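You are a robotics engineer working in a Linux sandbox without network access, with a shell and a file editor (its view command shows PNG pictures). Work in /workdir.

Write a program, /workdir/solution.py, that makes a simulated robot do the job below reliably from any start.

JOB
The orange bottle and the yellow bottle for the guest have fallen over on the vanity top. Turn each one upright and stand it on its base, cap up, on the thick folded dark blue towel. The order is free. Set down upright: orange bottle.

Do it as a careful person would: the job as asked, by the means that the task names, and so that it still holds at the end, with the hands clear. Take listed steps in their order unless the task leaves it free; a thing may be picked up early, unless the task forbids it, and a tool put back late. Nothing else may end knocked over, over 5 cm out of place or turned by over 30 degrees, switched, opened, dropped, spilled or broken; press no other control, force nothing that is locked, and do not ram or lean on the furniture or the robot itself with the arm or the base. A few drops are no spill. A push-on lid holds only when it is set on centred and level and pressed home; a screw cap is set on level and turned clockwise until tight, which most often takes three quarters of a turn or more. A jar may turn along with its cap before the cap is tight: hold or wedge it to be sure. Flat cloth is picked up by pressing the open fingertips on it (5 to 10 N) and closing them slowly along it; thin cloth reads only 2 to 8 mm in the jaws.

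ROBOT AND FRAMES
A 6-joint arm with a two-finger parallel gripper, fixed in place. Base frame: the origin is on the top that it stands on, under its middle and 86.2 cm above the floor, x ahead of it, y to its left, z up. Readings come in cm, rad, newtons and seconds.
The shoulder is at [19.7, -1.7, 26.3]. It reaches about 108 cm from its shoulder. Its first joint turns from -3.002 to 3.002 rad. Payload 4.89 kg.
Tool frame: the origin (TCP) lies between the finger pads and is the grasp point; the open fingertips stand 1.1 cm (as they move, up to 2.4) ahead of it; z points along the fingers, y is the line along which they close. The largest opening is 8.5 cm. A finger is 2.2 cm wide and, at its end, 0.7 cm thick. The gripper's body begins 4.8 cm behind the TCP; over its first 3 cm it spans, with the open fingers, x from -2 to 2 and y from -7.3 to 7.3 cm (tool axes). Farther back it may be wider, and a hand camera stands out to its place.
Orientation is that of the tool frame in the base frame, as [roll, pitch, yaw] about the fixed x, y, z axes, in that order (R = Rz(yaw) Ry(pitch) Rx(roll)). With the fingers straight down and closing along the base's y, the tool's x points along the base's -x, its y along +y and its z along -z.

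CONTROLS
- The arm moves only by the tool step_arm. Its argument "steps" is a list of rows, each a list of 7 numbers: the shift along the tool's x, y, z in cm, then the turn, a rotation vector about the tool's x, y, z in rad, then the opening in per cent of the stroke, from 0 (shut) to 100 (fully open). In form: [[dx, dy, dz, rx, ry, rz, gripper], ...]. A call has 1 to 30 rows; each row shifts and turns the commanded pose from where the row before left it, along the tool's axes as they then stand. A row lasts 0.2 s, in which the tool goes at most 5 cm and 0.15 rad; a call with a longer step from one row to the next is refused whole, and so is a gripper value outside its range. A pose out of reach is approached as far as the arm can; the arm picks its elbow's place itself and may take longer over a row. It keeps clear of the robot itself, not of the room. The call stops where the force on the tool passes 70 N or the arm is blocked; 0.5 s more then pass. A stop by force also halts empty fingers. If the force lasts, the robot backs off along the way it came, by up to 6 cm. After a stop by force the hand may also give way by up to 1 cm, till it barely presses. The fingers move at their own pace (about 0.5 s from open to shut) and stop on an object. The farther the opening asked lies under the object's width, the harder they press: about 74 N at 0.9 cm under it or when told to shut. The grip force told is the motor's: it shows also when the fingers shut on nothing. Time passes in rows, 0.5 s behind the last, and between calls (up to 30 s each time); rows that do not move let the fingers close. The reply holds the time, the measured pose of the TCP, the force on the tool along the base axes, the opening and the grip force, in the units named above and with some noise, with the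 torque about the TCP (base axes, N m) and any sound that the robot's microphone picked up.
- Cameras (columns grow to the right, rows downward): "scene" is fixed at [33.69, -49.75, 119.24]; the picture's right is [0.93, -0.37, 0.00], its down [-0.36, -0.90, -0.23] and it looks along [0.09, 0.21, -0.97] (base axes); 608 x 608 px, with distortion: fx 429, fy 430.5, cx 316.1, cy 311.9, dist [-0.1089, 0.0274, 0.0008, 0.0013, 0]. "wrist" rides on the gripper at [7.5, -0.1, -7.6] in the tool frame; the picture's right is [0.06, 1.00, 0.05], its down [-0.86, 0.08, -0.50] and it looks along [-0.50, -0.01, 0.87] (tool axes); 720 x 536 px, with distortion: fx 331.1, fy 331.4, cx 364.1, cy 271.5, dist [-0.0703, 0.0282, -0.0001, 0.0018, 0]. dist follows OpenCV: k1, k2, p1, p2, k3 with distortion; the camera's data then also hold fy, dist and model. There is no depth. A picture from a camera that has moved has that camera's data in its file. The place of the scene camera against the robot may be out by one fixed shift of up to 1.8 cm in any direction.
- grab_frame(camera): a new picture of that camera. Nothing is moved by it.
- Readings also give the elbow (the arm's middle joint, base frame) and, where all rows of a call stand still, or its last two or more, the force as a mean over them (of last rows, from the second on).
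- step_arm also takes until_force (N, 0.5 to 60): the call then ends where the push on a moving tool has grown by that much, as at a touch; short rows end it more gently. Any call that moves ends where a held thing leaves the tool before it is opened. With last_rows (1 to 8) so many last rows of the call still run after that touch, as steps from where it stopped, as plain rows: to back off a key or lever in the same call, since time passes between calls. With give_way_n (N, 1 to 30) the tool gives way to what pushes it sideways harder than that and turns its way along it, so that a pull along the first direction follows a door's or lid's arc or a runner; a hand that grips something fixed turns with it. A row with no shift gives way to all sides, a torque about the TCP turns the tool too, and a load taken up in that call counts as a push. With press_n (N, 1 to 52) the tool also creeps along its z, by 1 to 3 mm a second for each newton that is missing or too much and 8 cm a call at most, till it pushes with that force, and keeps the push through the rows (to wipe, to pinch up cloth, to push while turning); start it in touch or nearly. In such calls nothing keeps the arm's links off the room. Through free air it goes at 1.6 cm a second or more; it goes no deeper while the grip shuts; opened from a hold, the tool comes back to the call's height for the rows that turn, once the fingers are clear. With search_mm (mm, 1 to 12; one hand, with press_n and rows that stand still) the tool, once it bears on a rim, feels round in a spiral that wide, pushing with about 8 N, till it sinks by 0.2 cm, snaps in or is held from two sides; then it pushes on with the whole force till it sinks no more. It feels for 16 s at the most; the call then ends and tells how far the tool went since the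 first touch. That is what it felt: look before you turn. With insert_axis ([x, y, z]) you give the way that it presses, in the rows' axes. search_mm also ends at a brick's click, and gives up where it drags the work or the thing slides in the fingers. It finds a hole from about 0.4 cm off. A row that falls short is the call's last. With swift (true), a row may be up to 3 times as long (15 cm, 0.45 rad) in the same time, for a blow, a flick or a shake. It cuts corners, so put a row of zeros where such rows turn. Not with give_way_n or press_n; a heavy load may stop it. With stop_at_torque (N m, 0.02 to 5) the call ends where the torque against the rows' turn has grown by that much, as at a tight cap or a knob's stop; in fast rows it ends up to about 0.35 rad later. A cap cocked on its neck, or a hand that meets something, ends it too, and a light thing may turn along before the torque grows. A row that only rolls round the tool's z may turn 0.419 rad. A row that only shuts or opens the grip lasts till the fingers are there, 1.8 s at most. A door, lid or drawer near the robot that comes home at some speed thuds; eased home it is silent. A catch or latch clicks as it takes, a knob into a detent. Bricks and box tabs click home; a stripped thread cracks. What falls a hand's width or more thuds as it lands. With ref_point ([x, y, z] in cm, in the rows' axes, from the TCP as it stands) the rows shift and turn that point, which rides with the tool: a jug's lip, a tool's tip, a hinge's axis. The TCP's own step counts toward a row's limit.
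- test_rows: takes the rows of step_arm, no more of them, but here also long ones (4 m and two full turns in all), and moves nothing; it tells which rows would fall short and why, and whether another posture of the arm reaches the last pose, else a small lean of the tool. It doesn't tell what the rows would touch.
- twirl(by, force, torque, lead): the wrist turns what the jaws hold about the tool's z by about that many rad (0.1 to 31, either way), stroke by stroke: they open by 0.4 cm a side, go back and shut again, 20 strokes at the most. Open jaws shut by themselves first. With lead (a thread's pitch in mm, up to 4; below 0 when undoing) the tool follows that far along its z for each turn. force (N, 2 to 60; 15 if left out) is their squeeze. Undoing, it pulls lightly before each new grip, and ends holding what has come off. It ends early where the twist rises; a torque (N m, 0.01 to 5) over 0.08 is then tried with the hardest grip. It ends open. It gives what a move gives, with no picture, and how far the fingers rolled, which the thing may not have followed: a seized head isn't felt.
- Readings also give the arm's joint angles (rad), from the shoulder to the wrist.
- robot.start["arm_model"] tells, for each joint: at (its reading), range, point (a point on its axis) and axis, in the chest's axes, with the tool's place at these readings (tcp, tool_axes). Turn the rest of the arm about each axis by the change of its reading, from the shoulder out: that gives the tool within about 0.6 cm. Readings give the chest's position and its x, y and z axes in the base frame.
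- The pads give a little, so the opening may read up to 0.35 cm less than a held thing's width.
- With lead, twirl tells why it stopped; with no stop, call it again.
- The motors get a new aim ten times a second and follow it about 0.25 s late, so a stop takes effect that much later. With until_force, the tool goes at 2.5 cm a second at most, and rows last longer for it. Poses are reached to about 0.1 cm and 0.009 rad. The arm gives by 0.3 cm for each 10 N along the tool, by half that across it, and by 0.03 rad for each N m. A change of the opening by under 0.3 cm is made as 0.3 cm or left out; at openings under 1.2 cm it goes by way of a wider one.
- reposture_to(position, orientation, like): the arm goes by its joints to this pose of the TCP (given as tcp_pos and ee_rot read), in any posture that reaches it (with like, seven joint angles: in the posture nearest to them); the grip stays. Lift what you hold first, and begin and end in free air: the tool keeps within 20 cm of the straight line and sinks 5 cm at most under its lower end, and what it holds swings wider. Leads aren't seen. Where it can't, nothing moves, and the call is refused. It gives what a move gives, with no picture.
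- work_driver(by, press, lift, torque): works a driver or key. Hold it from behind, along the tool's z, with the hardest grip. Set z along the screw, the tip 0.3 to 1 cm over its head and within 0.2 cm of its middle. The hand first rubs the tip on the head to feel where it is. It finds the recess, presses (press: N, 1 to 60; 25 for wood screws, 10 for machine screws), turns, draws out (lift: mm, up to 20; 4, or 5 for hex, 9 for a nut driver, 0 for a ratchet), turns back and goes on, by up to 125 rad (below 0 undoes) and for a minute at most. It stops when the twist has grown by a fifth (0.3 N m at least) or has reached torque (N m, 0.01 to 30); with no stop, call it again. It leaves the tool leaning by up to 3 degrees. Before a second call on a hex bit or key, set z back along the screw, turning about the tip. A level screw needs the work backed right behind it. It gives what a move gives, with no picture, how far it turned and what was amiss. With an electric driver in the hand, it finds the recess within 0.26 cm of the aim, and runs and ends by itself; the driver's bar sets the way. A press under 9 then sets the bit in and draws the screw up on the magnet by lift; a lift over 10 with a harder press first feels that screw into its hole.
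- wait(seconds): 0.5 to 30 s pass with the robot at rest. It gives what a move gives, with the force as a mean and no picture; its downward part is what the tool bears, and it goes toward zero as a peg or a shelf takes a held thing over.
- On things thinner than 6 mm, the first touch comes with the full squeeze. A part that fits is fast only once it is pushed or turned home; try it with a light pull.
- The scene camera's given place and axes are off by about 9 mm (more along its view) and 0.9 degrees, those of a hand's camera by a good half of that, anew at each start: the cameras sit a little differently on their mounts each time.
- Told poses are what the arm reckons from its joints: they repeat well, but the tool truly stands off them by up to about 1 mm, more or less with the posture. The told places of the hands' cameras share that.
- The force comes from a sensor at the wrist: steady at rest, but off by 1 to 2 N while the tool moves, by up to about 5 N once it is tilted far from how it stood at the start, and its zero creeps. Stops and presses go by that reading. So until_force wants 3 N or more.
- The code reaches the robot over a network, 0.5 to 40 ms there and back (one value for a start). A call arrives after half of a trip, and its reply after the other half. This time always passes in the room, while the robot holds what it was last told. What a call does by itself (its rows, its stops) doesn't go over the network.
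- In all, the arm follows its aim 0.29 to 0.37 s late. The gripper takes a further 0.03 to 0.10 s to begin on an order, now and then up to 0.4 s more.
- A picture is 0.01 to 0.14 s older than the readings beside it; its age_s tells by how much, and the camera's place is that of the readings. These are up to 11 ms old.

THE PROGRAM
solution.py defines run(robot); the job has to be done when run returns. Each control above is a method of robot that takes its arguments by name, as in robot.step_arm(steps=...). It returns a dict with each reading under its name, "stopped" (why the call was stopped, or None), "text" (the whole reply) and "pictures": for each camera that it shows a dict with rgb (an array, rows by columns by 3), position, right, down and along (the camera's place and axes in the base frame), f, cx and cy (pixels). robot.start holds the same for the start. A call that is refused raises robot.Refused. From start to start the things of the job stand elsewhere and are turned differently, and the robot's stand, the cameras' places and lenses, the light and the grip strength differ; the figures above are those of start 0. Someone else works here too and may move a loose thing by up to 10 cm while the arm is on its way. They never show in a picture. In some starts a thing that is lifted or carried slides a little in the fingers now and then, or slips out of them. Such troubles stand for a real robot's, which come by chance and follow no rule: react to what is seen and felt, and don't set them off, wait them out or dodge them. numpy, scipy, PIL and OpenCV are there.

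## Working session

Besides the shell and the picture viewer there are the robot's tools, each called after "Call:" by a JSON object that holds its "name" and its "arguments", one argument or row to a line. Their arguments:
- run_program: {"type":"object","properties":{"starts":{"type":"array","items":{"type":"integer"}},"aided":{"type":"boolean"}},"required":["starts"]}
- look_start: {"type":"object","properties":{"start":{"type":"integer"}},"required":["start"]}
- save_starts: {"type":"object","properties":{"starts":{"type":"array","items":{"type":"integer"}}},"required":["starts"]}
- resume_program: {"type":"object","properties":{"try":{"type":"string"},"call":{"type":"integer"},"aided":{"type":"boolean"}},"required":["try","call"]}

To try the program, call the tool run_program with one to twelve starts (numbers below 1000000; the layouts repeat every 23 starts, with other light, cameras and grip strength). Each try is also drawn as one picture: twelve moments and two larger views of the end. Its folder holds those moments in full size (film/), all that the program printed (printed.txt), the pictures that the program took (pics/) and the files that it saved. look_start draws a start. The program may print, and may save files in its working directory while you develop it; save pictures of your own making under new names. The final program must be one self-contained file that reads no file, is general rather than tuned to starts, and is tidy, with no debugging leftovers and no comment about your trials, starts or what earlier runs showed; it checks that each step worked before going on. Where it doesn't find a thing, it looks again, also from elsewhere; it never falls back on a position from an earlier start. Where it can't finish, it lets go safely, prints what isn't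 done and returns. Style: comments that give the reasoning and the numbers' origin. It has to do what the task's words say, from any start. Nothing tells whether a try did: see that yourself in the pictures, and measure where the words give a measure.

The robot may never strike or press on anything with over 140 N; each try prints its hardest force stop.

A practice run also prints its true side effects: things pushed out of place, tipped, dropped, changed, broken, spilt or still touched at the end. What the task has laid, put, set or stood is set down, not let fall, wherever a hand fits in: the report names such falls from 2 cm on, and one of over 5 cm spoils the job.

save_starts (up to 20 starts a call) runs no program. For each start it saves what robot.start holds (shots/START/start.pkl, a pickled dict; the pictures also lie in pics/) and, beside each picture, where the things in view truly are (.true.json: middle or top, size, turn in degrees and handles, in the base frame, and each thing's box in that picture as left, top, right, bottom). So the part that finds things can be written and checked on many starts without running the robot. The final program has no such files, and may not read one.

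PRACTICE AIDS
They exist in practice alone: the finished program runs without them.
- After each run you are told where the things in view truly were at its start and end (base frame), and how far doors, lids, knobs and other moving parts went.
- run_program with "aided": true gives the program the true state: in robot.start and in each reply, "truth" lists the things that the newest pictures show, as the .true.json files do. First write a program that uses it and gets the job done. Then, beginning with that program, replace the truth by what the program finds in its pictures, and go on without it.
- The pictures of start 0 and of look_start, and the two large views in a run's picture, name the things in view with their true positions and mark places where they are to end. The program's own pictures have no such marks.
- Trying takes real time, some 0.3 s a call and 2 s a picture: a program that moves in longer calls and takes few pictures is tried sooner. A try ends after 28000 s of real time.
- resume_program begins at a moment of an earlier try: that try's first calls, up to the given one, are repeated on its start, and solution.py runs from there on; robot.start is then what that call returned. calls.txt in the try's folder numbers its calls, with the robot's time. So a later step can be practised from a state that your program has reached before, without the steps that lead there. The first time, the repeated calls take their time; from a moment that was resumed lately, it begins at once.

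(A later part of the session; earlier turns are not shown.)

```bash
cd /workdir; python3 -c "
import json,pickle
for s in range(26):
    d=pickle.load(open(f'shots/{s}/start.pkl','rb'))
    print(s,d['tcp_pos'],d['ee_rot'], d['pictures']['scene']['position'],d['pictures']['scene']['rgb'].shape, d['pictures']['wrist']['rgb'].shape)
    for t in json.load(open(f'shots/{s}/pics/000_scene.true.json'))['things']: print('   ',t)
d=pickle.load(open(f'shots/0/start.pkl','rb'))
for k,v in d.items():
    if k!='pictures': print(k,v)
print({k:v for k,v in d['pictures']['wrist'].items() if k!='rgb'})
"
```

```text
0 [11.92, -61.41, 36.1] [-3.141, 0.0, 3.141] [ 33.69 -49.75 119.24] (608, 608, 3) (536, 720, 3)
    {'name': 'shower gel bottle', 'centre': [42.6, -27.9, 3.1], 'size': [6.7, 4.1, 17.2], 'yaw': -129.0, 'tilt': 90, 'foot_top_z': [-0.4, 6.7], 'box': [285, 317, 349, 350]}
    {'name': 'folded hand towel', 'centre': [17.4, -22.4, 2.3], 'corners': [[2.9, -23.7, 4.0], [23.5, -35.5, 4.0], [31.8, -21.1, 4.0], [11.3, -9.2, 4.0]], 'top_z': 5.2, 'box': [183, 317, 272, 384]}
    {'name': 'junior shampoo bottle', 'centre': [81.6, -48.3, 17.5], 'size': [7.4, 4.3, 19.1], 'yaw': 136.0, 'tilt': 0, 'foot_top_z': [7.9, 27.0], 'box': [468, 321, 516, 352]}
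1 [63.92, -1.73, 37.45] [-3.141, 0.0, -3.141] [ 61.51  26.36 111.76] (608, 608, 3) (536, 720, 3)
    {'name': 'shower gel bottle', 'centre': [64.0, 16.8, 3.0], 'size': [7.1, 4.4, 18.2], 'yaw': 104.0, 'tilt': 90, 'foot_top_z': [-0.7, 6.8], 'box': [233, 288, 307, 335]}
    {'name': 'folded hand towel', 'centre': [39.2, 5.9, 2.0], 'corners': [[38.7, -8.2, 3.6], [52.4, 0.6, 3.6], [39.8, 20.0, 3.6], [26.1, 11.2, 3.6]], 'top_z': 4.7, 'box': [310, 204, 412, 308]}
    {'name': 'junior shampoo bottle', 'centre': [98.0, 31.3, 17.5], 'size': [7.9, 4.6, 20.2], 'yaw': -177.0, 'tilt': 0, 'foot_top_z': [7.4, 27.7], 'box': [97, 382, 150, 414]}
    {'name': 'shower gel bottle flip lid', 'centre': [54.7, 14.2, 3.0], 'handles': [[54.4, 16.4, 3.2]], 'moves': 'turns', 'axis': [0.02, -0.1, 0.99], 'pivot': [55.6, 12.3, 2.8], 'now': 0.0, 'shut_open': [0.0, 150.0], 'box': [301, 287, 312, 304]}
    {'name': 'toilet roll', 'centre': [88.4, 2.2, 4.2], 'size': [10.1, 9.8, 9.3], 'yaw': -65.0, 'tilt': 0, 'foot_top_z': [-0.5, 8.9], 'box': [136, 242, 187, 290]}
2 [25.48, 40.03, 36.29] [3.141, 0.002, -3.142] [ 77.57  14.22 114.35] (608, 608, 3) (536, 720, 3)
    {'name': 'shower gel bottle', 'centre': [58.0, 18.3, 1.7], 'size': [7.5, 4.6, 19.4], 'yaw': -68.0, 'tilt': 89, 'foot_top_z': [-0.8, 4.1], 'box': [269, 270, 338, 353]}
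    {'name': 'folded hand towel', 'centre': [38.9, 0.6, 1.9], 'corners': [[46.8, -12.9, 3.6], [48.6, 12.5, 3.7], [31.0, 14.1, 3.6], [28.9, -11.4, 3.7]], 'top_z': 5.0, 'box': [154, 206, 267, 291]}
    {'name': 'junior shampoo bottle', 'centre': [100.4, 35.1, 18.7], 'size': [8.4, 4.9, 21.5], 'yaw': -174.0, 'tilt': 0, 'foot_top_z': [7.9, 29.5], 'box': [414, 465, 464, 525]}
    {'name': 'bath salts lid', 'centre': [29.4, 59.0, 7.9], 'size': [11.6, 11.6, 1.7], 'yaw': 143.0, 'tilt': 0, 'foot_top_z': [7.0, 8.7], 'box': [419, 123, 471, 173]}
    {'name': 'left mirror door', 'centre': [22.6, 53.3, 69.2], 'handles': [[38.4, 51.7, 43.4]], 'moves': 'turns', 'axis': [0.0, 0.0, -1.0], 'pivot': [2.4, 50.2, 69.3], 'now': 0.0, 'shut_open': [0.0, 105.0], 'box': [421, -24, 616, 150]}
    {'name': 'spray bottle', 'centre': [4.3, 51.6, 13.8], 'size': [12.0, 6.2, 29.1], 'yaw': 76.0, 'tilt': 0, 'foot_top_z': [-0.8, 28.3], 'box': [360, 54, 407, 92]}
    {'name': 'measuring jug', 'centre': [8.1, 29.8, 7.1], 'size': [18.7, 12.9, 15.6], 'yaw': 60.0, 'tilt': 0, 'foot_top_z': [-0.8, 14.9], 'handles': [[12.5, 37.3, 7.8]], 'box': [261, 48, 342, 128]}
    {'name': 'lid', 'centre': [15.9, 58.7, 4.4], 'size': [7.8, 7.8, 1.0], 'yaw': 4.0, 'tilt': 0, 'foot_top_z': [3.9, 5.0], 'box': [408, 91, 440, 121]}
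    {'name': 'bath salts jar', 'centre': [29.4, 59.0, 3.8], 'size': [10.8, 10.7, 9.2], 'yaw': 143.0, 'tilt': 0, 'foot_top_z': [-0.8, 8.4], 'box': [415, 149, 459, 183]}
    {'name': 'face cloth', 'centre': [38.4, 36.4, -0.4], 'corners': [[25.4, 19.6, -0.4], [55.6, 23.8, -0.3], [51.7, 53.6, -0.4], [21.9, 50.1, -0.3]], 'top_z': 0.6, 'own_corners': [[51.7, 53.6, -0.4], [21.9, 50.1, -0.3], [25.4, 19.6, -0.4], [55.6, 23.8, -0.3]], 'lies_open': 1.0, 'box': [276, 142, 443, 296]}
    {'name': 'body butter jar', 'centre': [15.9, 58.7, 1.9], 'size': [6.9, 6.9, 5.3], 'yaw': 4.0, 'tilt': 0, 'foot_top_z': [-0.8, 4.5], 'box': [407, 109, 434, 128]}
3 [43.1, 36.72, 35.44] [3.142, 0.0, -3.141] [ 77.03  21.19 117.33] (608, 608, 3) (536, 720, 3)
    {'name': 'shower gel bottle', 'centre': [69.9, 11.8, 2.3], 'size': [7.5, 4.7, 19.5], 'yaw': 101.0, 'tilt': 90, 'foot_top_z': [-0.2, 4.8], 'box': [238, 298, 273, 372]}
    {'name': 'folded hand towel', 'centre': [36.6, 4.9, 2.5], 'corners': [[37.2, -10.1, 4.2], [50.9, 0.4, 4.2], [35.9, 19.9, 4.2], [22.2, 9.4, 4.2]], 'top_z': 5.5, 'box': [226, 178, 321, 255]}
    {'name': 'junior shampoo bottle', 'centre': [105.6, 33.8, 19.1], 'size': [8.4, 4.9, 21.6], 'yaw': -177.0, 'tilt': 0, 'foot_top_z': [8.3, 30.0], 'box': [278, 481, 305, 536]}
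    {'name': 'face cloth', 'centre': [46.1, 38.2, 0.3], 'corners': [[32.7, 22.8, 0.3], [61.9, 25.3, 0.4], [60.0, 54.0, 0.9], [30.9, 52.3, 0.4]], 'top_z': 1.2, 'own_corners': [[60.0, 54.0, 0.9], [30.9, 52.3, 0.4], [32.7, 22.8, 0.3], [61.9, 25.3, 0.4]], 'lies_open': 1.0, 'box': [314, 225, 437, 352]}
    {'name': 'measuring jug', 'centre': [20.5, 33.2, 7.5], 'size': [18.0, 12.5, 15.0], 'yaw': -8.0, 'tilt': 0, 'foot_top_z': [0.0, 15.0], 'handles': [[28.8, 32.1, 8.2]], 'box': [368, 152, 423, 222]}
    {'name': 'bath salts lid', 'centre': [37.9, 62.8, 8.3], 'size': [11.2, 11.2, 1.7], 'yaw': 151.0, 'tilt': 0, 'foot_top_z': [7.4, 9.1], 'box': [455, 259, 490, 303]}
    {'name': 'left mirror door', 'centre': [31.8, 55.4, 67.3], 'handles': [[46.8, 53.0, 42.5]], 'moves': 'turns', 'axis': [0.0, 0.0, -1.0], 'pivot': [12.2, 53.5, 67.4], 'now': 0.0, 'shut_open': [0.0, 105.0], 'box': [473, 10, 635, 305]}
    {'name': 'bath salts jar', 'centre': [37.9, 62.8, 4.4], 'size': [10.4, 10.3, 8.8], 'yaw': 151.0, 'tilt': 0, 'foot_top_z': [0.0, 8.8], 'box': [447, 269, 475, 305]}
    {'name': 'spray bottle', 'centre': [14.1, 54.7, 14.0], 'size': [11.5, 6.0, 28.0], 'yaw': 73.0, 'tilt': 0, 'foot_top_z': [0.0, 28.0], 'box': [455, 144, 513, 219]}
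    {'name': 'teaspoon', 'centre': [56.1, 60.6, 0.7], 'size': [14.5, 3.0, 1.5], 'yaw': -144.0, 'tilt': 0, 'foot_top_z': [0.0, 1.4], 'handles': [[57.7, 61.8, 0.7]], 'box': [429, 319, 451, 370]}
    {'name': 'lid', 'centre': [25.7, 64.0, 5.0], 'size': [7.5, 7.5, 1.0], 'yaw': -21.0, 'tilt': 0, 'foot_top_z': [4.5, 5.5], 'box': [473, 232, 497, 258]}
4 [36.38, 33.41, 37.56] [3.141, 0.0, 3.142] [ 69.48  17.83 106.86] (608, 608, 3) (536, 720, 3)
    {'name': 'shower gel bottle', 'centre': [40.4, 12.0, 2.6], 'size': [6.0, 3.7, 15.6], 'yaw': 97.0, 'tilt': 90, 'foot_top_z': [-0.6, 5.9], 'box': [247, 244, 283, 311]}
    {'name': 'folded hand towel', 'centre': [36.5, -0.8, 2.0], 'corners': [[25.4, -9.1, 3.6], [48.1, -8.4, 3.6], [47.6, 7.5, 3.6], [25.0, 6.8, 3.6]], 'top_z': 4.7, 'box': [171, 224, 250, 325]}
    {'name': 'junior shampoo bottle', 'centre': [87.2, 26.9, 16.0], 'size': [6.8, 3.9, 17.3], 'yaw': -179.0, 'tilt': 0, 'foot_top_z': [7.4, 24.7], 'box': [363, 456, 394, 503]}
    {'name': 'soap pump', 'centre': [59.4, 39.0, 17.0], 'handles': [[58.7, 38.0, 17.8]], 'moves': 'slides', 'axis': [0.0, 0.0, -1.0], 'now': -0.0, 'shut_open': [0.0, 1.2], 'box': [397, 316, 433, 338]}
    {'name': 'left mirror door', 'centre': [20.0, 49.3, 61.7], 'handles': [[33.8, 46.6, 38.8]], 'moves': 'turns', 'axis': [0.0, 0.0, -1.0], 'pivot': [1.9, 48.2, 61.7], 'now': 0.0, 'shut_open': [0.0, 105.0], 'box': [400, -31, 607, 186]}
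    {'name': 'right mirror door', 'centre': [56.2, 50.1, 61.7], 'handles': [[42.6, 46.8, 38.8]], 'moves': 'turns', 'axis': [0.0, 0.0, 1.0], 'pivot': [74.3, 49.7, 61.7], 'now': 0.0, 'shut_open': [0.0, 105.0], 'box': [449, -30, 637, 387]}
    {'name': 'bath salts lid', 'centre': [30.3, 55.1, 7.3], 'size': [10.3, 10.3, 1.5], 'yaw': -179.0, 'tilt': 0, 'foot_top_z': [6.5, 8.1], 'box': [414, 177, 459, 220]}
    {'name': 'face cloth', 'centre': [32.7, 33.2, 0.0], 'corners': [[19.9, 19.4, -0.1], [46.8, 21.0, 0.1], [45.6, 47.1, 0.4], [19.3, 46.6, 0.1]], 'top_z': 1.1, 'own_corners': [[45.6, 47.1, 0.4], [19.3, 46.6, 0.1], [19.9, 19.4, -0.1], [46.8, 21.0, 0.1]], 'lies_open': 1.0, 'box': [281, 178, 413, 298]}
    {'name': 'soap dispenser', 'centre': [58.7, 38.0, 7.1], 'size': [7.1, 7.1, 14.9], 'yaw': -36.0, 'tilt': 0, 'foot_top_z': [-0.3, 14.6], 'box': [373, 311, 413, 349]}
    {'name': 'bath salts jar', 'centre': [30.3, 55.1, 3.7], 'size': [9.6, 9.5, 8.1], 'yaw': -179.0, 'tilt': 0, 'foot_top_z': [-0.3, 7.8], 'box': [410, 198, 447, 228]}
    {'name': 'shower gel bottle flip lid', 'centre': [32.3, 10.8, 2.6], 'handles': [[32.3, 12.7, 2.8]], 'moves': 'turns', 'axis': [0.01, -0.1, 0.99], 'pivot': [32.9, 9.1, 2.4], 'now': 0.0, 'shut_open': [0.0, 150.0], 'box': [246, 240, 262, 249]}
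    {'name': 'wide-tooth comb', 'centre': [50.8, 47.1, 0.0], 'size': [16.2, 4.3, 0.5], 'yaw': -177.0, 'tilt': 1, 'foot_top_z': [-0.4, 0.4], 'box': [402, 261, 436, 328]}
    {'name': 'measuring jug', 'centre': [8.7, 25.2, 6.6], 'size': [16.5, 11.5, 13.9], 'yaw': 17.0, 'tilt': 0, 'foot_top_z': [-0.3, 13.5], 'handles': [[16.1, 27.4, 7.3]], 'box': [267, 98, 317, 174]}
    {'name': 'lid', 'centre': [16.6, 52.8, 4.3], 'size': [6.9, 6.9, 0.9], 'yaw': 1.0, 'tilt': 0, 'foot_top_z': [3.8, 4.7], 'box': [406, 149, 425, 167]}
    {'name': 'teaspoon', 'centre': [46.5, 57.4, 0.3], 'size': [13.3, 2.7, 1.4], 'yaw': -168.0, 'tilt': 0, 'foot_top_z': [-0.3, 1.0], 'handles': [[48.3, 57.8, 0.3]], 'box': [440, 245, 468, 295]}
5 [22.95, 38.66, 37.38] [3.14, 0.0, -3.14] [ 72.45  -2.45 104.89] (608, 608, 3) (536, 720, 3)
    {'name': 'shower gel bottle', 'centre': [57.2, 17.1, 2.6], 'size': [6.3, 3.9, 16.3], 'yaw': 96.0, 'tilt': 90, 'foot_top_z': [-0.8, 6.0], 'box': [277, 369, 346, 423]}
    {'name': 'folded hand towel', 'centre': [37.0, 4.3, 1.8], 'corners': [[47.6, -4.3, 3.4], [48.7, 11.3, 3.4], [26.5, 12.8, 3.4], [25.4, -2.8, 3.4]], 'top_z': 4.5, 'box': [156, 329, 261, 438]}
    {'name': 'junior shampoo bottle', 'centre': [88.8, 31.7, 16.1], 'size': [7.1, 4.1, 18.1], 'yaw': -175.0, 'tilt': 0, 'foot_top_z': [7.1, 25.2], 'box': [456, 411, 515, 453]}
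    {'name': 'left mirror door', 'centre': [21.6, 49.4, 60.3], 'handles': [[35.3, 47.6, 37.9]], 'moves': 'turns', 'axis': [0.0, 0.0, -1.0], 'pivot': [4.0, 47.2, 60.4], 'now': 0.0, 'shut_open': [0.0, 105.0], 'box': [195, -42, 399, 181]}
    {'name': 'spray bottle', 'centre': [5.7, 48.4, 12.1], 'size': [10.4, 5.4, 25.3], 'yaw': 75.0, 'tilt': 0, 'foot_top_z': [-0.5, 24.8], 'box': [218, 135, 266, 207]}
    {'name': 'measuring jug', 'centre': [11.5, 27.6, 6.3], 'size': [16.2, 11.2, 13.6], 'yaw': 17.0, 'tilt': 0, 'foot_top_z': [-0.5, 13.1], 'handles': [[18.7, 29.8, 7.0]], 'box': [170, 205, 234, 268]}
    {'name': 'bath salts lid', 'centre': [34.1, 56.9, 7.0], 'size': [10.1, 10.1, 1.5], 'yaw': -135.0, 'tilt': 0, 'foot_top_z': [6.2, 7.7], 'box': [326, 200, 367, 236]}
    {'name': 'lid', 'centre': [-8.5, 49.1, 18.4], 'size': [3.5, 3.5, 2.8], 'yaw': 5.0, 'tilt': 0, 'foot_top_z': [17.0, 19.8], 'box': [199, 114, 213, 132]}
    {'name': 'lid', 'centre': [17.2, 57.2, 4.0], 'size': [6.7, 6.7, 0.9], 'yaw': 13.0, 'tilt': 0, 'foot_top_z': [3.6, 4.5], 'box': [288, 180, 311, 200]}
    {'name': 'face cloth', 'centre': [35.2, 34.3, -0.2], 'corners': [[23.2, 20.2, -0.2], [49.5, 23.0, -0.1], [46.8, 48.7, 0.6], [21.7, 46.8, -0.1]], 'top_z': 0.9, 'own_corners': [[46.8, 48.7, 0.6], [21.7, 46.8, -0.1], [23.2, 20.2, -0.2], [49.5, 23.0, -0.1]], 'lies_open': 1.0, 'box': [219, 230, 364, 357]}
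    {'name': 'bath salts jar', 'centre': [34.1, 56.9, 3.5], 'size': [9.4, 9.3, 8.0], 'yaw': -135.0, 'tilt': 0, 'foot_top_z': [-0.5, 7.5], 'box': [327, 224, 362, 248]}
    {'name': 'body butter jar', 'centre': [17.2, 57.2, 1.8], 'size': [6.0, 6.0, 4.6], 'yaw': 13.0, 'tilt': 0, 'foot_top_z': [-0.5, 4.1], 'box': [288, 196, 309, 208]}
    {'name': 'right mirror door', 'centre': [57.0, 52.4, 60.3], 'handles': [[43.8, 48.3, 37.9]], 'moves': 'turns', 'axis': [0.0, 0.0, 1.0], 'pivot': [74.7, 53.1, 60.4], 'now': 0.0, 'shut_open': [0.0, 105.0], 'box': [354, -43, 635, 275]}
    {'name': 'rubber duck', 'centre': [-1.6, 34.6, 3.0], 'size': [8.1, 6.4, 7.1], 'yaw': -35.0, 'tilt': 0, 'foot_top_z': [-0.5, 6.6], 'box': [181, 194, 207, 209]}
    {'name': 'mouthwash bottle', 'centre': [-8.5, 49.1, 9.5], 'size': [7.1, 7.1, 19.9], 'yaw': 5.0, 'tilt': 0, 'foot_top_z': [-0.5, 19.4], 'box': [196, 126, 231, 180]}
6 [53.31, 18.63, 35.65] [-3.141, 0.0, 3.141] [ 61.92  -5.62 112.88] (608, 608, 3) (536, 720, 3)
    {'name': 'shower gel bottle', 'centre': [65.2, 4.6, 1.5], 'size': [7.1, 4.4, 18.2], 'yaw': 89.0, 'tilt': 90, 'foot_top_z': [-0.9, 3.8], 'box': [277, 320, 348, 351]}
    {'name': 'folded hand towel', 'centre': [41.7, 2.7, 1.9], 'corners': [[52.6, -7.5, 3.5], [55.0, 9.5, 3.5], [30.8, 13.0, 3.5], [28.4, -4.1, 3.5]], 'top_z': 4.8, 'box': [176, 318, 271, 387]}
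    {'name': 'junior shampoo bottle', 'centre': [107.8, 19.6, 17.7], 'size': [7.9, 4.6, 20.2], 'yaw': 176.0, 'tilt': 0, 'foot_top_z': [7.6, 27.9], 'box': [454, 228, 511, 270]}
    {'name': 'shower gel bottle flip lid', 'centre': [55.6, 4.8, 1.5], 'handles': [[56.0, 4.7, 3.7]], 'moves': 'turns', 'axis': [-0.01, -1.0, -0.04], 'pivot': [56.0, 4.9, -0.6], 'now': 0.0, 'shut_open': [0.0, 150.0], 'box': [273, 332, 278, 348]}
    {'name': 'face cloth', 'centre': [49.8, 31.9, -0.4], 'corners': [[34.6, 18.5, -0.4], [63.6, 17.1, -0.2], [65.5, 45.5, 0.5], [36.6, 47.8, -0.3]], 'top_z': 0.5, 'own_corners': [[65.5, 45.5, 0.5], [36.6, 47.8, -0.3], [34.6, 18.5, -0.4], [63.6, 17.1, -0.2]], 'lies_open': 1.0, 'box': [193, 194, 302, 298]}
    {'name': 'measuring jug', 'centre': [22.6, 26.8, 6.8], 'size': [17.9, 12.4, 15.0], 'yaw': -15.0, 'tilt': 0, 'foot_top_z': [-0.7, 14.2], 'handles': [[30.6, 24.7, 7.5]], 'box': [98, 242, 124, 279]}
7 [45.02, -5.6, 30.79] [3.141, 0.0, -3.14] [ 59.5  -41.3  112.22] (608, 608, 3) (536, 720, 3)
    {'name': 'shower gel bottle', 'centre': [38.8, -34.8, 1.9], 'size': [6.5, 4.0, 16.7], 'yaw': 41.0, 'tilt': 90, 'foot_top_z': [-0.2, 4.1], 'box': [256, 291, 281, 352]}
    {'name': 'folded hand towel', 'centre': [14.6, -23.1, 2.4], 'corners': [[14.6, -37.1, 4.0], [27.8, -27.9, 4.0], [14.6, -9.1, 4.0], [1.4, -18.3, 4.0]], 'top_z': 5.1, 'box': [201, 206, 263, 278]}
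    {'name': 'junior shampoo bottle', 'centre': [78.2, -54.6, 17.0], 'size': [7.2, 4.2, 18.5], 'yaw': 131.0, 'tilt': 0, 'foot_top_z': [7.8, 26.3], 'box': [327, 464, 350, 509]}
    {'name': 'face cloth', 'centre': [47.8, -8.1, 0.3], 'corners': [[28.7, -6.9, 0.2], [47.1, -27.1, 0.4], [66.8, -9.7, 1.3], [49.7, 11.0, 0.4]], 'top_z': 1.3, 'own_corners': [[66.8, -9.7, 1.3], [49.7, 11.0, 0.4], [28.7, -6.9, 0.2], [47.1, -27.1, 0.4]], 'lies_open': 1.0, 'box': [304, 226, 402, 320]}
    {'name': 'bath salts lid', 'centre': [63.2, 6.9, 7.7], 'size': [10.5, 10.5, 1.5], 'yaw': 152.0, 'tilt': 0, 'foot_top_z': [6.9, 8.5], 'box': [412, 239, 446, 277]}
    {'name': 'measuring jug', 'centre': [27.5, 5.2, 7.0], 'size': [16.8, 11.6, 14.0], 'yaw': -60.0, 'tilt': 0, 'foot_top_z': [0.0, 14.0], 'handles': [[31.3, -1.6, 7.7]], 'box': [308, 151, 351, 220]}
    {'name': 'lid', 'centre': [53.2, 15.2, 4.6], 'size': [7.0, 7.0, 0.9], 'yaw': -62.0, 'tilt': 0, 'foot_top_z': [4.2, 5.1], 'box': [405, 209, 428, 231]}
    {'name': 'bath salts jar', 'centre': [63.2, 6.9, 4.1], 'size': [9.7, 9.6, 8.2], 'yaw': 152.0, 'tilt': 0, 'foot_top_z': [0.0, 8.2], 'box': [408, 256, 437, 282]}
< truncated lines 84-165 >
..., 3) (536, 720, 3)
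    {'name': 'shower gel bottle', 'centre': [50.2, 13.0, 1.8], 'size': [7.0, 4.3, 18.0], 'yaw': -98.0, 'tilt': 89, 'foot_top_z': [-0.5, 4.0], 'box': [272, 316, 340, 385]}
    {'name': 'folded hand towel', 'centre': [38.1, -1.9, 2.1], 'corners': [[29.1, -14.3, 3.8], [52.7, -5.9, 3.8], [46.8, 10.3, 2.9], [23.6, 2.3, 3.8]], 'top_z': 5.1, 'box': [161, 316, 282, 413]}
    {'name': 'junior shampoo bottle', 'centre': [89.6, 18.0, 18.0], 'size': [7.8, 4.5, 20.0], 'yaw': 176.0, 'tilt': 0, 'foot_top_z': [8.0, 28.0], 'box': [452, 401, 517, 453]}
    {'name': 'right mirror door', 'centre': [58.1, 46.3, 67.4], 'handles': [[42.9, 44.1, 42.4]], 'moves': 'turns', 'axis': [0.0, 0.0, 1.0], 'pivot': [77.8, 44.1, 67.5], 'now': 0.0, 'shut_open': [0.0, 105.0], 'box': [364, -17, 626, 247]}
    {'name': 'shower gel bottle flip lid', 'centre': [40.8, 14.4, 1.8], 'handles': [[41.1, 14.3, -0.3]], 'moves': 'turns', 'axis': [0.14, 0.99, 0.0], 'pivot': [41.2, 14.3, 3.9], 'now': 0.0, 'shut_open': [0.0, 150.0], 'box': [269, 313, 284, 328]}
    {'name': 'left mirror door', 'centre': [18.5, 49.2, 67.4], 'handles': [[33.3, 44.8, 42.4]], 'moves': 'turns', 'axis': [0.0, 0.0, -1.0], 'pivot': [-1.3, 49.7, 67.5], 'now': 0.0, 'shut_open': [0.0, 105.0], 'box': [224, -17, 389, 132]}
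    {'name': 'face cloth', 'centre': [30.7, 30.2, -0.2], 'corners': [[15.3, 16.4, -0.2], [44.8, 15.2, -0.1], [45.9, 44.2, -0.2], [17.2, 46.2, 0.0]], 'top_z': 0.8, 'own_corners': [[45.9, 44.2, -0.2], [17.2, 46.2, 0.0], [15.3, 16.4, -0.2], [44.8, 15.2, -0.1]], 'lies_open': 1.0, 'box': [210, 196, 369, 325]}
19 [35.67, -53.53, 31.75] [3.142, 0.0, -3.141] [ 22.96 -82.93 113.12] (608, 608, 3) (536, 720, 3)
    {'name': 'shower gel bottle', 'centre': [6.7, -59.2, 1.5], 'size': [7.1, 4.4, 18.4], 'yaw': -10.0, 'tilt': 90, 'foot_top_z': [-0.8, 3.9], 'box': [240, 289, 298, 357]}
    {'name': 'folded hand towel', 'centre': [5.9, -30.0, 1.9], 'corners': [[-1.8, -17.2, 3.6], [-3.5, -41.6, 3.6], [13.7, -42.8, 3.6], [15.3, -18.4, 3.6]], 'top_z': 4.8, 'box': [272, 185, 356, 278]}
    {'name': 'junior shampoo bottle', 'centre': [21.1, -100.6, 17.9], 'size': [8.0, 4.6, 20.4], 'yaw': 86.0, 'tilt': 0, 'foot_top_z': [7.7, 28.1], 'box': [223, 488, 260, 538]}
    {'name': 'bath salts lid', 'centre': [56.6, -44.3, 7.6], 'size': [11.1, 11.1, 1.6], 'yaw': 57.0, 'tilt': 0, 'foot_top_z': [6.8, 8.4], 'box': [457, 324, 492, 370]}
    {'name': 'face cloth', 'centre': [32.9, -42.5, -0.3], 'corners': [[19.4, -27.4, -0.3], [18.2, -56.5, -0.2], [46.8, -58.1, -0.2], [48.7, -29.2, -0.2]], 'top_z': 0.6, 'own_corners': [[46.8, -58.1, -0.2], [48.7, -29.2, -0.2], [19.4, -27.4, -0.3], [18.2, -56.5, -0.2]], 'lies_open': 1.0, 'box': [316, 242, 441, 386]}
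    {'name': 'wide-tooth comb', 'centre': [46.3, -63.8, -0.2], 'size': [17.5, 4.6, 0.5], 'yaw': 88.0, 'tilt': 1, 'foot_top_z': [-0.7, 0.2], 'box': [383, 370, 428, 441]}
    {'name': 'bath salts jar', 'centre': [56.6, -44.3, 3.7], 'size': [10.3, 10.3, 8.8], 'yaw': 57.0, 'tilt': 0, 'foot_top_z': [-0.6, 8.1], 'box': [449, 334, 477, 373]}
    {'name': 'toilet roll', 'centre': [35.7, -82.5, 4.3], 'size': [10.7, 10.4, 9.9], 'yaw': -156.0, 'tilt': 0, 'foot_top_z': [-0.6, 9.3], 'box': [315, 434, 365, 484]}
    {'name': 'right mirror door', 'centre': [49.0, -69.5, 66.3], 'handles': [[46.7, -54.5, 41.6]], 'moves': 'turns', 'axis': [0.0, 0.0, 1.0], 'pivot': [46.8, -89.0, 66.4], 'now': 0.0, 'shut_open': [0.0, 105.0], 'box': [399, 262, 624, 637]}
    {'name': 'teaspoon', 'centre': [59.7, -60.1, 0.1], 'size': [14.4, 3.0, 1.5], 'yaw': 69.0, 'tilt': 0, 'foot_top_z': [-0.6, 0.8], 'handles': [[59.0, -62.0, 0.1]], 'box': [439, 398, 466, 435]}
    {'name': 'shower gel bottle flip lid', 'centre': [8.3, -49.6, 1.6], 'handles': [[8.3, -50.0, 3.8]], 'moves': 'turns', 'axis': [-0.98, 0.17, 0.04], 'pivot': [8.2, -50.0, -0.5], 'now': 0.0, 'shut_open': [0.0, 150.0], 'box': [286, 286, 300, 298]}
    {'name': 'lid', 'centre': [60.9, -29.3, 4.3], 'size': [7.4, 7.4, 1.0], 'yaw': -44.0, 'tilt': 0, 'foot_top_z': [3.8, 4.8], 'box': [494, 292, 507, 316]}
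    {'name': 'left mirror door', 'centre': [51.7, -30.5, 66.3], 'handles': [[47.4, -45.1, 41.6]], 'moves': 'turns', 'axis': [0.0, 0.0, -1.0], 'pivot': [52.2, -11.0, 66.4], 'now': 0.0, 'shut_open': [0.0, 105.0], 'box': [491, 105, 624, 330]}
    {'name': 'tissue', 'centre': [50.9, -84.2, 2.9], 'corners': [[45.7, -74.6, 2.3], [45.7, -93.8, 2.3], [56.1, -93.8, 2.3], [56.0, -74.6, 2.3]], 'top_z': 6.3, 'own_corners': [[56.1, -93.8, 2.3], [56.0, -74.6, 2.3], [52.2, -74.6, 6.3], [52.3, -93.8, 6.3]], 'lies_open': 0.55, 'box': [377, 453, 418, 536]}
20 [50.44, -0.47, 39.62] [-3.141, 0.0, 3.141] [ 60.03 -44.83 116.67] (608, 608, 3) (536, 720, 3)
    {'name': 'shower gel bottle', 'centre': [60.2, -39.2, 3.1], 'size': [6.7, 4.1, 17.2], 'yaw': 55.0, 'tilt': 90, 'foot_top_z': [-0.4, 6.6], 'box': [304, 320, 365, 396]}
    {'name': 'folded hand towel', 'centre': [26.9, -20.3, 2.3], 'corners': [[12.7, -23.4, 4.0], [25.0, -34.7, 3.9], [41.0, -17.2, 4.0], [28.7, -5.9, 3.9]], 'top_z': 5.1, 'box': [166, 176, 284, 279]}
    {'name': 'junior shampoo bottle', 'centre': [94.7, -53.2, 17.4], 'size': [7.4, 4.3, 19.0], 'yaw': 138.0, 'tilt': 0, 'foot_top_z': [7.9, 27.0], 'box': [457, 464, 506, 520]}
    {'name': 'spray bottle trigger', 'centre': [44.1, 22.2, 22.3], 'handles': [[43.5, 21.9, 21.8]], 'moves': 'turns', 'axis': [0.47, -0.88, 0.0], 'pivot': [44.4, 22.4, 24.6], 'now': -0.0, 'shut_open': [0.0, 20.0]}
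    {'name': 'left mirror door', 'centre': [59.7, 12.2, 64.7], 'handles': [[68.2, 0.2, 40.8]], 'moves': 'turns', 'axis': [0.0, 0.0, -1.0], 'pivot': [45.2, 24.4, 64.8], 'now': 0.0, 'shut_open': [0.0, 105.0], 'box': [406, -32, 645, 166]}
    {'name': 'measuring jug', 'centre': [36.7, 3.9, 7.1], 'size': [17.3, 12.0, 14.5], 'yaw': 10.0, 'tilt': 0, 'foot_top_z': [-0.2, 14.3], 'handles': [[44.6, 5.3, 7.8]], 'box': [262, 94, 344, 169]}
    {'name': 'soap pump', 'centre': [73.3, -22.3, 18.0], 'handles': [[74.3, -23.1, 18.9]], 'moves': 'slides', 'axis': [0.0, 0.0, -1.0], 'now': -0.0, 'shut_open': [0.0, 1.3], 'box': [414, 272, 442, 308]}
    {'name': 'spray bottle', 'centre': [47.3, 23.9, 13.3], 'size': [11.1, 5.8, 27.0], 'yaw': 28.0, 'tilt': 0, 'foot_top_z': [-0.2, 26.8], 'box': [355, 29, 409, 104]}
    {'name': 'lid', 'centre': [59.9, 15.1, 4.6], 'size': [7.2, 7.2, 1.0], 'yaw': -46.0, 'tilt': 0, 'foot_top_z': [4.2, 5.1], 'box': [401, 118, 432, 148]}
    {'name': 'bath salts lid', 'centre': [73.3, 8.9, 7.8], 'size': [10.8, 10.8, 1.6], 'yaw': 130.0, 'tilt': 0, 'foot_top_z': [7.0, 8.6], 'box': [442, 146, 494, 196]}
    {'name': 'face cloth', 'centre': [57.6, -9.2, 0.1], 'corners': [[37.9, -10.5, 0.1], [59.4, -28.9, 0.3], [77.1, -7.8, 0.0], [56.9, 10.7, 0.2]], 'top_z': 1.2, 'own_corners': [[77.1, -7.8, 0.0], [56.9, 10.7, 0.2], [37.9, -10.5, 0.1], [59.4, -28.9, 0.3]], 'lies_open': 1.0, 'box': [288, 152, 453, 312]}
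    {'name': 'body butter jar', 'centre': [59.9, 15.1, 2.3], 'size': [6.4, 6.4, 4.9], 'yaw': -46.0, 'tilt': 0, 'foot_top_z': [-0.2, 4.7], 'box': [401, 136, 426, 154]}
    {'name': 'bath salts jar', 'centre': [73.3, 8.9, 4.1], 'size': [10.0, 9.9, 8.5], 'yaw': 130.0, 'tilt': 0, 'foot_top_z': [-0.2, 8.3], 'box': [438, 171, 480, 204]}
21 [43.6, 5.04, 41.7] [-3.142, 0.0, 3.14] [ 39.7   25.49 113.91] (608, 608, 3) (536, 720, 3)
    {'name': 'shower gel bottle', 'centre': [55.6, 13.2, 2.0], 'size': [7.9, 4.9, 20.3], 'yaw': 86.0, 'tilt': 90, 'foot_top_z': [-0.6, 4.6], 'box': [297, 299, 357, 381]}
    {'name': 'folded hand towel', 'centre': [39.0, 3.2, 2.3], 'corners': [[45.7, -10.9, 4.0], [54.6, 4.8, 4.0], [32.4, 17.4, 4.0], [23.4, 1.8, 4.0]], 'top_z': 5.3, 'box': [361, 326, 442, 430]}
    {'name': 'junior shampoo bottle', 'centre': [100.2, 35.1, 19.6], 'size': [8.8, 5.1, 22.6], 'yaw': -174.0, 'tilt': 0, 'foot_top_z': [8.3, 30.9], 'box': [121, 180, 177, 245]}
    {'name': 'shower gel bottle flip lid', 'centre': [44.9, 13.9, 2.0], 'handles': [[45.3, 13.8, 4.5]], 'moves': 'turns', 'axis': [-0.07, -1.0, -0.04], 'pivot': [45.3, 14.0, -0.3], 'now': 0.0, 'shut_open': [0.0, 150.0], 'box': [341, 373, 359, 386]}
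22 [40.96, -25.26, 34.43] [-3.142, 0.0, 3.142] [ 91.31   1.17 106.22] (608, 608, 3) (536, 720, 3)
    {'name': 'shower gel bottle', 'centre': [52.4, 13.2, 2.0], 'size': [7.2, 4.5, 18.6], 'yaw': -146.0, 'tilt': 88, 'foot_top_z': [-0.6, 4.6], 'box': [305, 280, 380, 337]}
    {'name': 'folded hand towel', 'centre': [39.1, -0.3, 2.1], 'corners': [[27.9, -10.7, 3.8], [52.9, -6.7, 3.8], [49.6, 10.4, 3.5], [25.9, 6.6, 3.8]], 'top_z': 5.1, 'box': [255, 213, 330, 303]}
    {'name': 'junior shampoo bottle', 'centre': [95.2, 18.1, 18.3], 'size': [8.1, 4.7, 20.7], 'yaw': 175.0, 'tilt': 0, 'foot_top_z': [8.0, 28.7], 'box': [361, 472, 401, 522]}
23 [60.17, -8.55, 38.43] [-3.141, 0.002, 3.141] [ 49.68 -40.98 114.26] (608, 608, 3) (536, 720, 3)
    {'name': 'shower gel bottle', 'centre': [47.1, -32.4, 3.1], 'size': [6.7, 4.1, 17.2], 'yaw': 47.0, 'tilt': 90, 'foot_top_z': [-0.4, 6.7], 'box': [305, 309, 352, 388]}
    {'name': 'folded hand towel', 'centre': [17.4, -22.4, 2.3], 'corners': [[2.9, -23.7, 4.0], [23.5, -35.5, 4.0], [31.8, -21.1, 4.0], [11.3, -9.2, 4.0]], 'top_z': 5.2, 'box': [179, 200, 286, 309]}
    {'name': 'junior shampoo bottle', 'centre': [81.6, -48.3, 17.5], 'size': [7.4, 4.3, 19.1], 'yaw': 136.0, 'tilt': 0, 'foot_top_z': [7.9, 27.0], 'box': [433, 472, 479, 527]}
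    {'name': 'right mirror door', 'centre': [76.3, -8.1, 64.8], 'handles': [[63.8, -0.4, 40.8]], 'moves': 'turns', 'axis': [0.0, 0.0, 1.0], 'pivot': [89.2, -22.0, 64.8], 'now': 0.0, 'shut_open': [0.0, 105.0], 'box': [522, 32, 643, 392]}
    {'name': 'bath salts lid', 'centre': [58.2, 16.4, 7.8], 'size': [10.8, 10.8, 1.6], 'yaw': 172.0, 'tilt': 0, 'foot_top_z': [7.0, 8.6], 'box': [444, 151, 493, 198]}
    {'name': 'left mirror door', 'centre': [49.2, 18.4, 64.8], 'handles': [[57.2, 6.1, 40.8]], 'moves': 'turns', 'axis': [0.0, 0.0, -1.0], 'pivot': [35.2, 31.1, 64.8], 'now': 0.0, 'shut_open': [0.0, 105.0], 'box': [423, -19, 639, 122]}
    {'name': 'wide-tooth comb', 'centre': [70.2, -6.6, 0.3], 'size': [17.0, 4.5, 0.5], 'yaw': 138.0, 'tilt': 1, 'foot_top_z': [-0.2, 0.7], 'box': [445, 259, 490, 331]}
    {'name': 'face cloth', 'centre': [46.3, -2.9, 0.2], 'corners': [[26.6, -3.4, 0.1], [47.3, -22.6, 0.3], [66.1, -2.9, 1.1], [46.5, 17.0, 0.3]], 'top_z': 1.2, 'own_corners': [[66.1, -2.9, 1.1], [46.5, 17.0, 0.3], [26.6, -3.4, 0.1], [47.3, -22.6, 0.3]], 'lies_open': 1.0, 'box': [304, 186, 459, 311]}
    {'name': 'box of gauze pads', 'centre': [76.9, -27.7, 5.1], 'size': [7.2, 2.6, 10.5], 'yaw': -139.0, 'tilt': 0, 'foot_top_z': [-0.2, 10.3], 'box': [441, 379, 487, 399]}
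    {'name': 'teaspoon', 'centre': [72.6, 5.9, 0.6], 'size': [14.0, 2.9, 1.4], 'yaw': 124.0, 'tilt': 0, 'foot_top_z': [-0.2, 1.3], 'handles': [[73.7, 4.3, 0.5]], 'box': [492, 235, 504, 280]}
    {'name': 'bath salts jar', 'centre': [58.2, 16.4, 4.1], 'size': [10.0, 9.9, 8.5], 'yaw': 172.0, 'tilt': 0, 'foot_top_z': [-0.2, 8.3], 'box': [444, 192, 472, 207]}
    {'name': 'shower gel bottle flip lid', 'centre': [40.2, -26.4, 3.1], 'handles': [[41.8, -25.1, 3.3]], 'moves': 'turns', 'axis': [-0.07, -0.07, 0.99], 'pivot': [39.2, -28.1, 2.9], 'now': 0.0, 'shut_open': [0.0, 150.0], 'box': [303, 305, 322, 315]}
24 [47.39, -18.95, 37.05] [3.141, 0.0, 3.14] [ 90.19  22.53 108.53] (608, 608, 3) (536, 720, 3)
    {'name': 'shower gel bottle', 'centre': [61.5, 16.8, 3.0], 'size': [7.1, 4.4, 18.2], 'yaw': 96.0, 'tilt': 90, 'foot_top_z': [-0.7, 6.8], 'box': [326, 293, 365, 359]}
    {'name': 'folded hand towel', 'centre': [39.2, 5.9, 2.0], 'corners': [[38.7, -8.2, 3.6], [52.4, 0.6, 3.6], [39.8, 20.0, 3.6], [26.1, 11.2, 3.6]], 'top_z': 4.7, 'box': [314, 221, 392, 274]}
    {'name': 'junior shampoo bottle', 'centre': [98.0, 31.3, 17.5], 'size': [7.9, 4.6, 20.2], 'yaw': -177.0, 'tilt': 0, 'foot_top_z': [7.4, 27.7], 'box': [307, 461, 337, 506]}
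25 [46.25, 13.38, 36.97] [-3.142, 0.0, 3.14] [ 72.61 -16.6  112.06] (608, 608, 3) (536, 720, 3)
    {'name': 'shower gel bottle', 'centre': [58.6, 14.1, 1.5], 'size': [7.5, 4.6, 19.4], 'yaw': 106.0, 'tilt': 90, 'foot_top_z': [-0.9, 4.0], 'box': [275, 327, 344, 358]}
    {'name': 'folded hand towel', 'centre': [38.8, 0.6, 1.9], 'corners': [[46.8, -12.9, 3.6], [47.8, 12.7, -0.1], [30.9, 14.1, 3.6], [28.9, -11.4, 3.7]], 'top_z': 5.0, 'box': [180, 312, 272, 413]}
    {'name': 'junior shampoo bottle', 'centre': [100.4, 35.1, 18.7], 'size': [8.4, 4.9, 21.5], 'yaw': -174.0, 'tilt': 0, 'foot_top_z': [7.9, 29.5], 'box': [464, 286, 520, 331]}
    {'name': 'shower gel bottle flip lid', 'centre': [48.8, 11.3, 1.6], 'handles': [[49.2, 11.4, 3.9]], 'moves': 'turns', 'axis': [0.27, -0.96, -0.04], 'pivot': [49.1, 11.5, -0.6], 'now': 0.0, 'shut_open': [0.0, 150.0], 'box': [271, 330, 277, 346]}
    {'name': 'face cloth', 'centre': [38.5, 36.4, -0.4], 'corners': [[25.4, 19.6, -0.4], [55.6, 23.8, -0.3], [51.8, 53.4, -0.3], [22.0, 50.1, -0.3]], 'top_z': 0.7, 'own_corners': [[51.8, 53.4, -0.3], [22.0, 50.1, -0.3], [25.4, 19.6, -0.4], [55.6, 23.8, -0.3]], 'lies_open': 1.0, 'box': [216, 207, 337, 311]}
stopped None
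text t: 0.0
tcp_pos: [11.92, -61.41, 36.1]
ee_rot: [-3.141, 0.0, 3.141]
ft_force: [0.0, 0.0, 0.0]
ft_torque: [0.0, 0.0, 0.0]
gripper_width: 8.53
finger_force: 0.1
joint angles: [-1.695, 0.278, 0.0, 1.47, 1.747, 1.571, -1.695]
elbow: [5.29, -11.6, 67.21]
chest position: [-0.03, -0.01, 26.3]
chest axes: [[1.0, 0.0005, 0.0], [-0.0005, 1.0, 0.0], [0.0, 0.0, 1.0]]
t 0.0
tcp_pos [11.92, -61.41, 36.1]
ee_rot [-3.141, 0.0, 3.141]
ft_force [0.0, 0.0, 0.0]
ft_torque [0.0, 0.0, 0.0]
gripper_width 8.53
finger_force 0.1
joint angles [-1.695, 0.278, 0.0, 1.47, 1.747, 1.571, -1.695]
elbow [5.29, -11.6, 67.21]
chest position [-0.03, -0.01, 26.3]
chest axes [[1.0, 0.0005, 0.0], [-0.0005, 1.0, 0.0], [0.0, 0.0, 1.0]]
arm_model {'at': [-1.69402, 0.27768, 0.0, 1.46904, 1.74673, 1.5701, -1.69402], 'range': [[-2.96706, 2.96706], [-1.65806, 1.95477], [0.0, 0.0], [0.03491, 2.86234], [-1.15192, 4.76475], [-2.96706, 2.96706], [-3.05433, 3.05433]], 'point': [[6.0, 0.0, 0.0], [19.7, -1.69, 0.0], [19.7, -1.69, 0.0], [5.26, -11.65, 40.88], [0.52, -49.95, 34.01], [13.13, -51.51, 34.01], [11.91, -61.43, 24.01]], 'axis': [[0.0, 0.0, 1.0], [0.9924, -0.1228, 0.0], [0.0, 0.0, 0.0], [0.9924, -0.1228, 0.0], [-0.9924, 0.1228, 0.0], [0.1228, 0.9924, 0.0001], [0.0007, 0.0, -1.0]], 'slides': [False, False, False, False, False, False, False], 'tcp': [11.92, -61.43, 9.81], 'tool_axes': [[-1.0, 0.0, -0.0007], [0.0, 1.0, 0.0], [0.0007, 0.0, -1.0]]}
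{'position': array([  4.37, -61.52,  43.68]), 'right': array([-0.0616,  0.9967, -0.0527]), 'down': array([0.8627, 0.0797, 0.4994]), 'along': array([ 0.5019, -0.0148, -0.8648]), 'f': 331.1, 'cx': 364.1, 'cy': 271.5, 'fy': 331.4, 'dist': array([-0.0703,  0.0282, -0.0001,  0.0018,  0.    ]), 'model': 'radial', 'age_s': 0.048}
```

```bash
cd /workdir; mkdir -p tmp; python3 -c "
import pickle,cv2,numpy as np
for k in range(0,24,6):
    ims=[]
    for s in range(k,k+6):
        d=pickle.load(open(f'shots/{s}/start.pkl','rb'))
        im=d['pictures']['scene']['rgb'][:,:,::-1].copy()
        cv2.putText(im,str(s),(10,30),0,1,(0,255,255),2)
        ims.append(im)
    cv2.imwrite(f'tmp/m{k}.png',np.vstack([np.hstack(ims[:3]),np.hstack(ims[3:])]))
"
```

```text
(no output)
```

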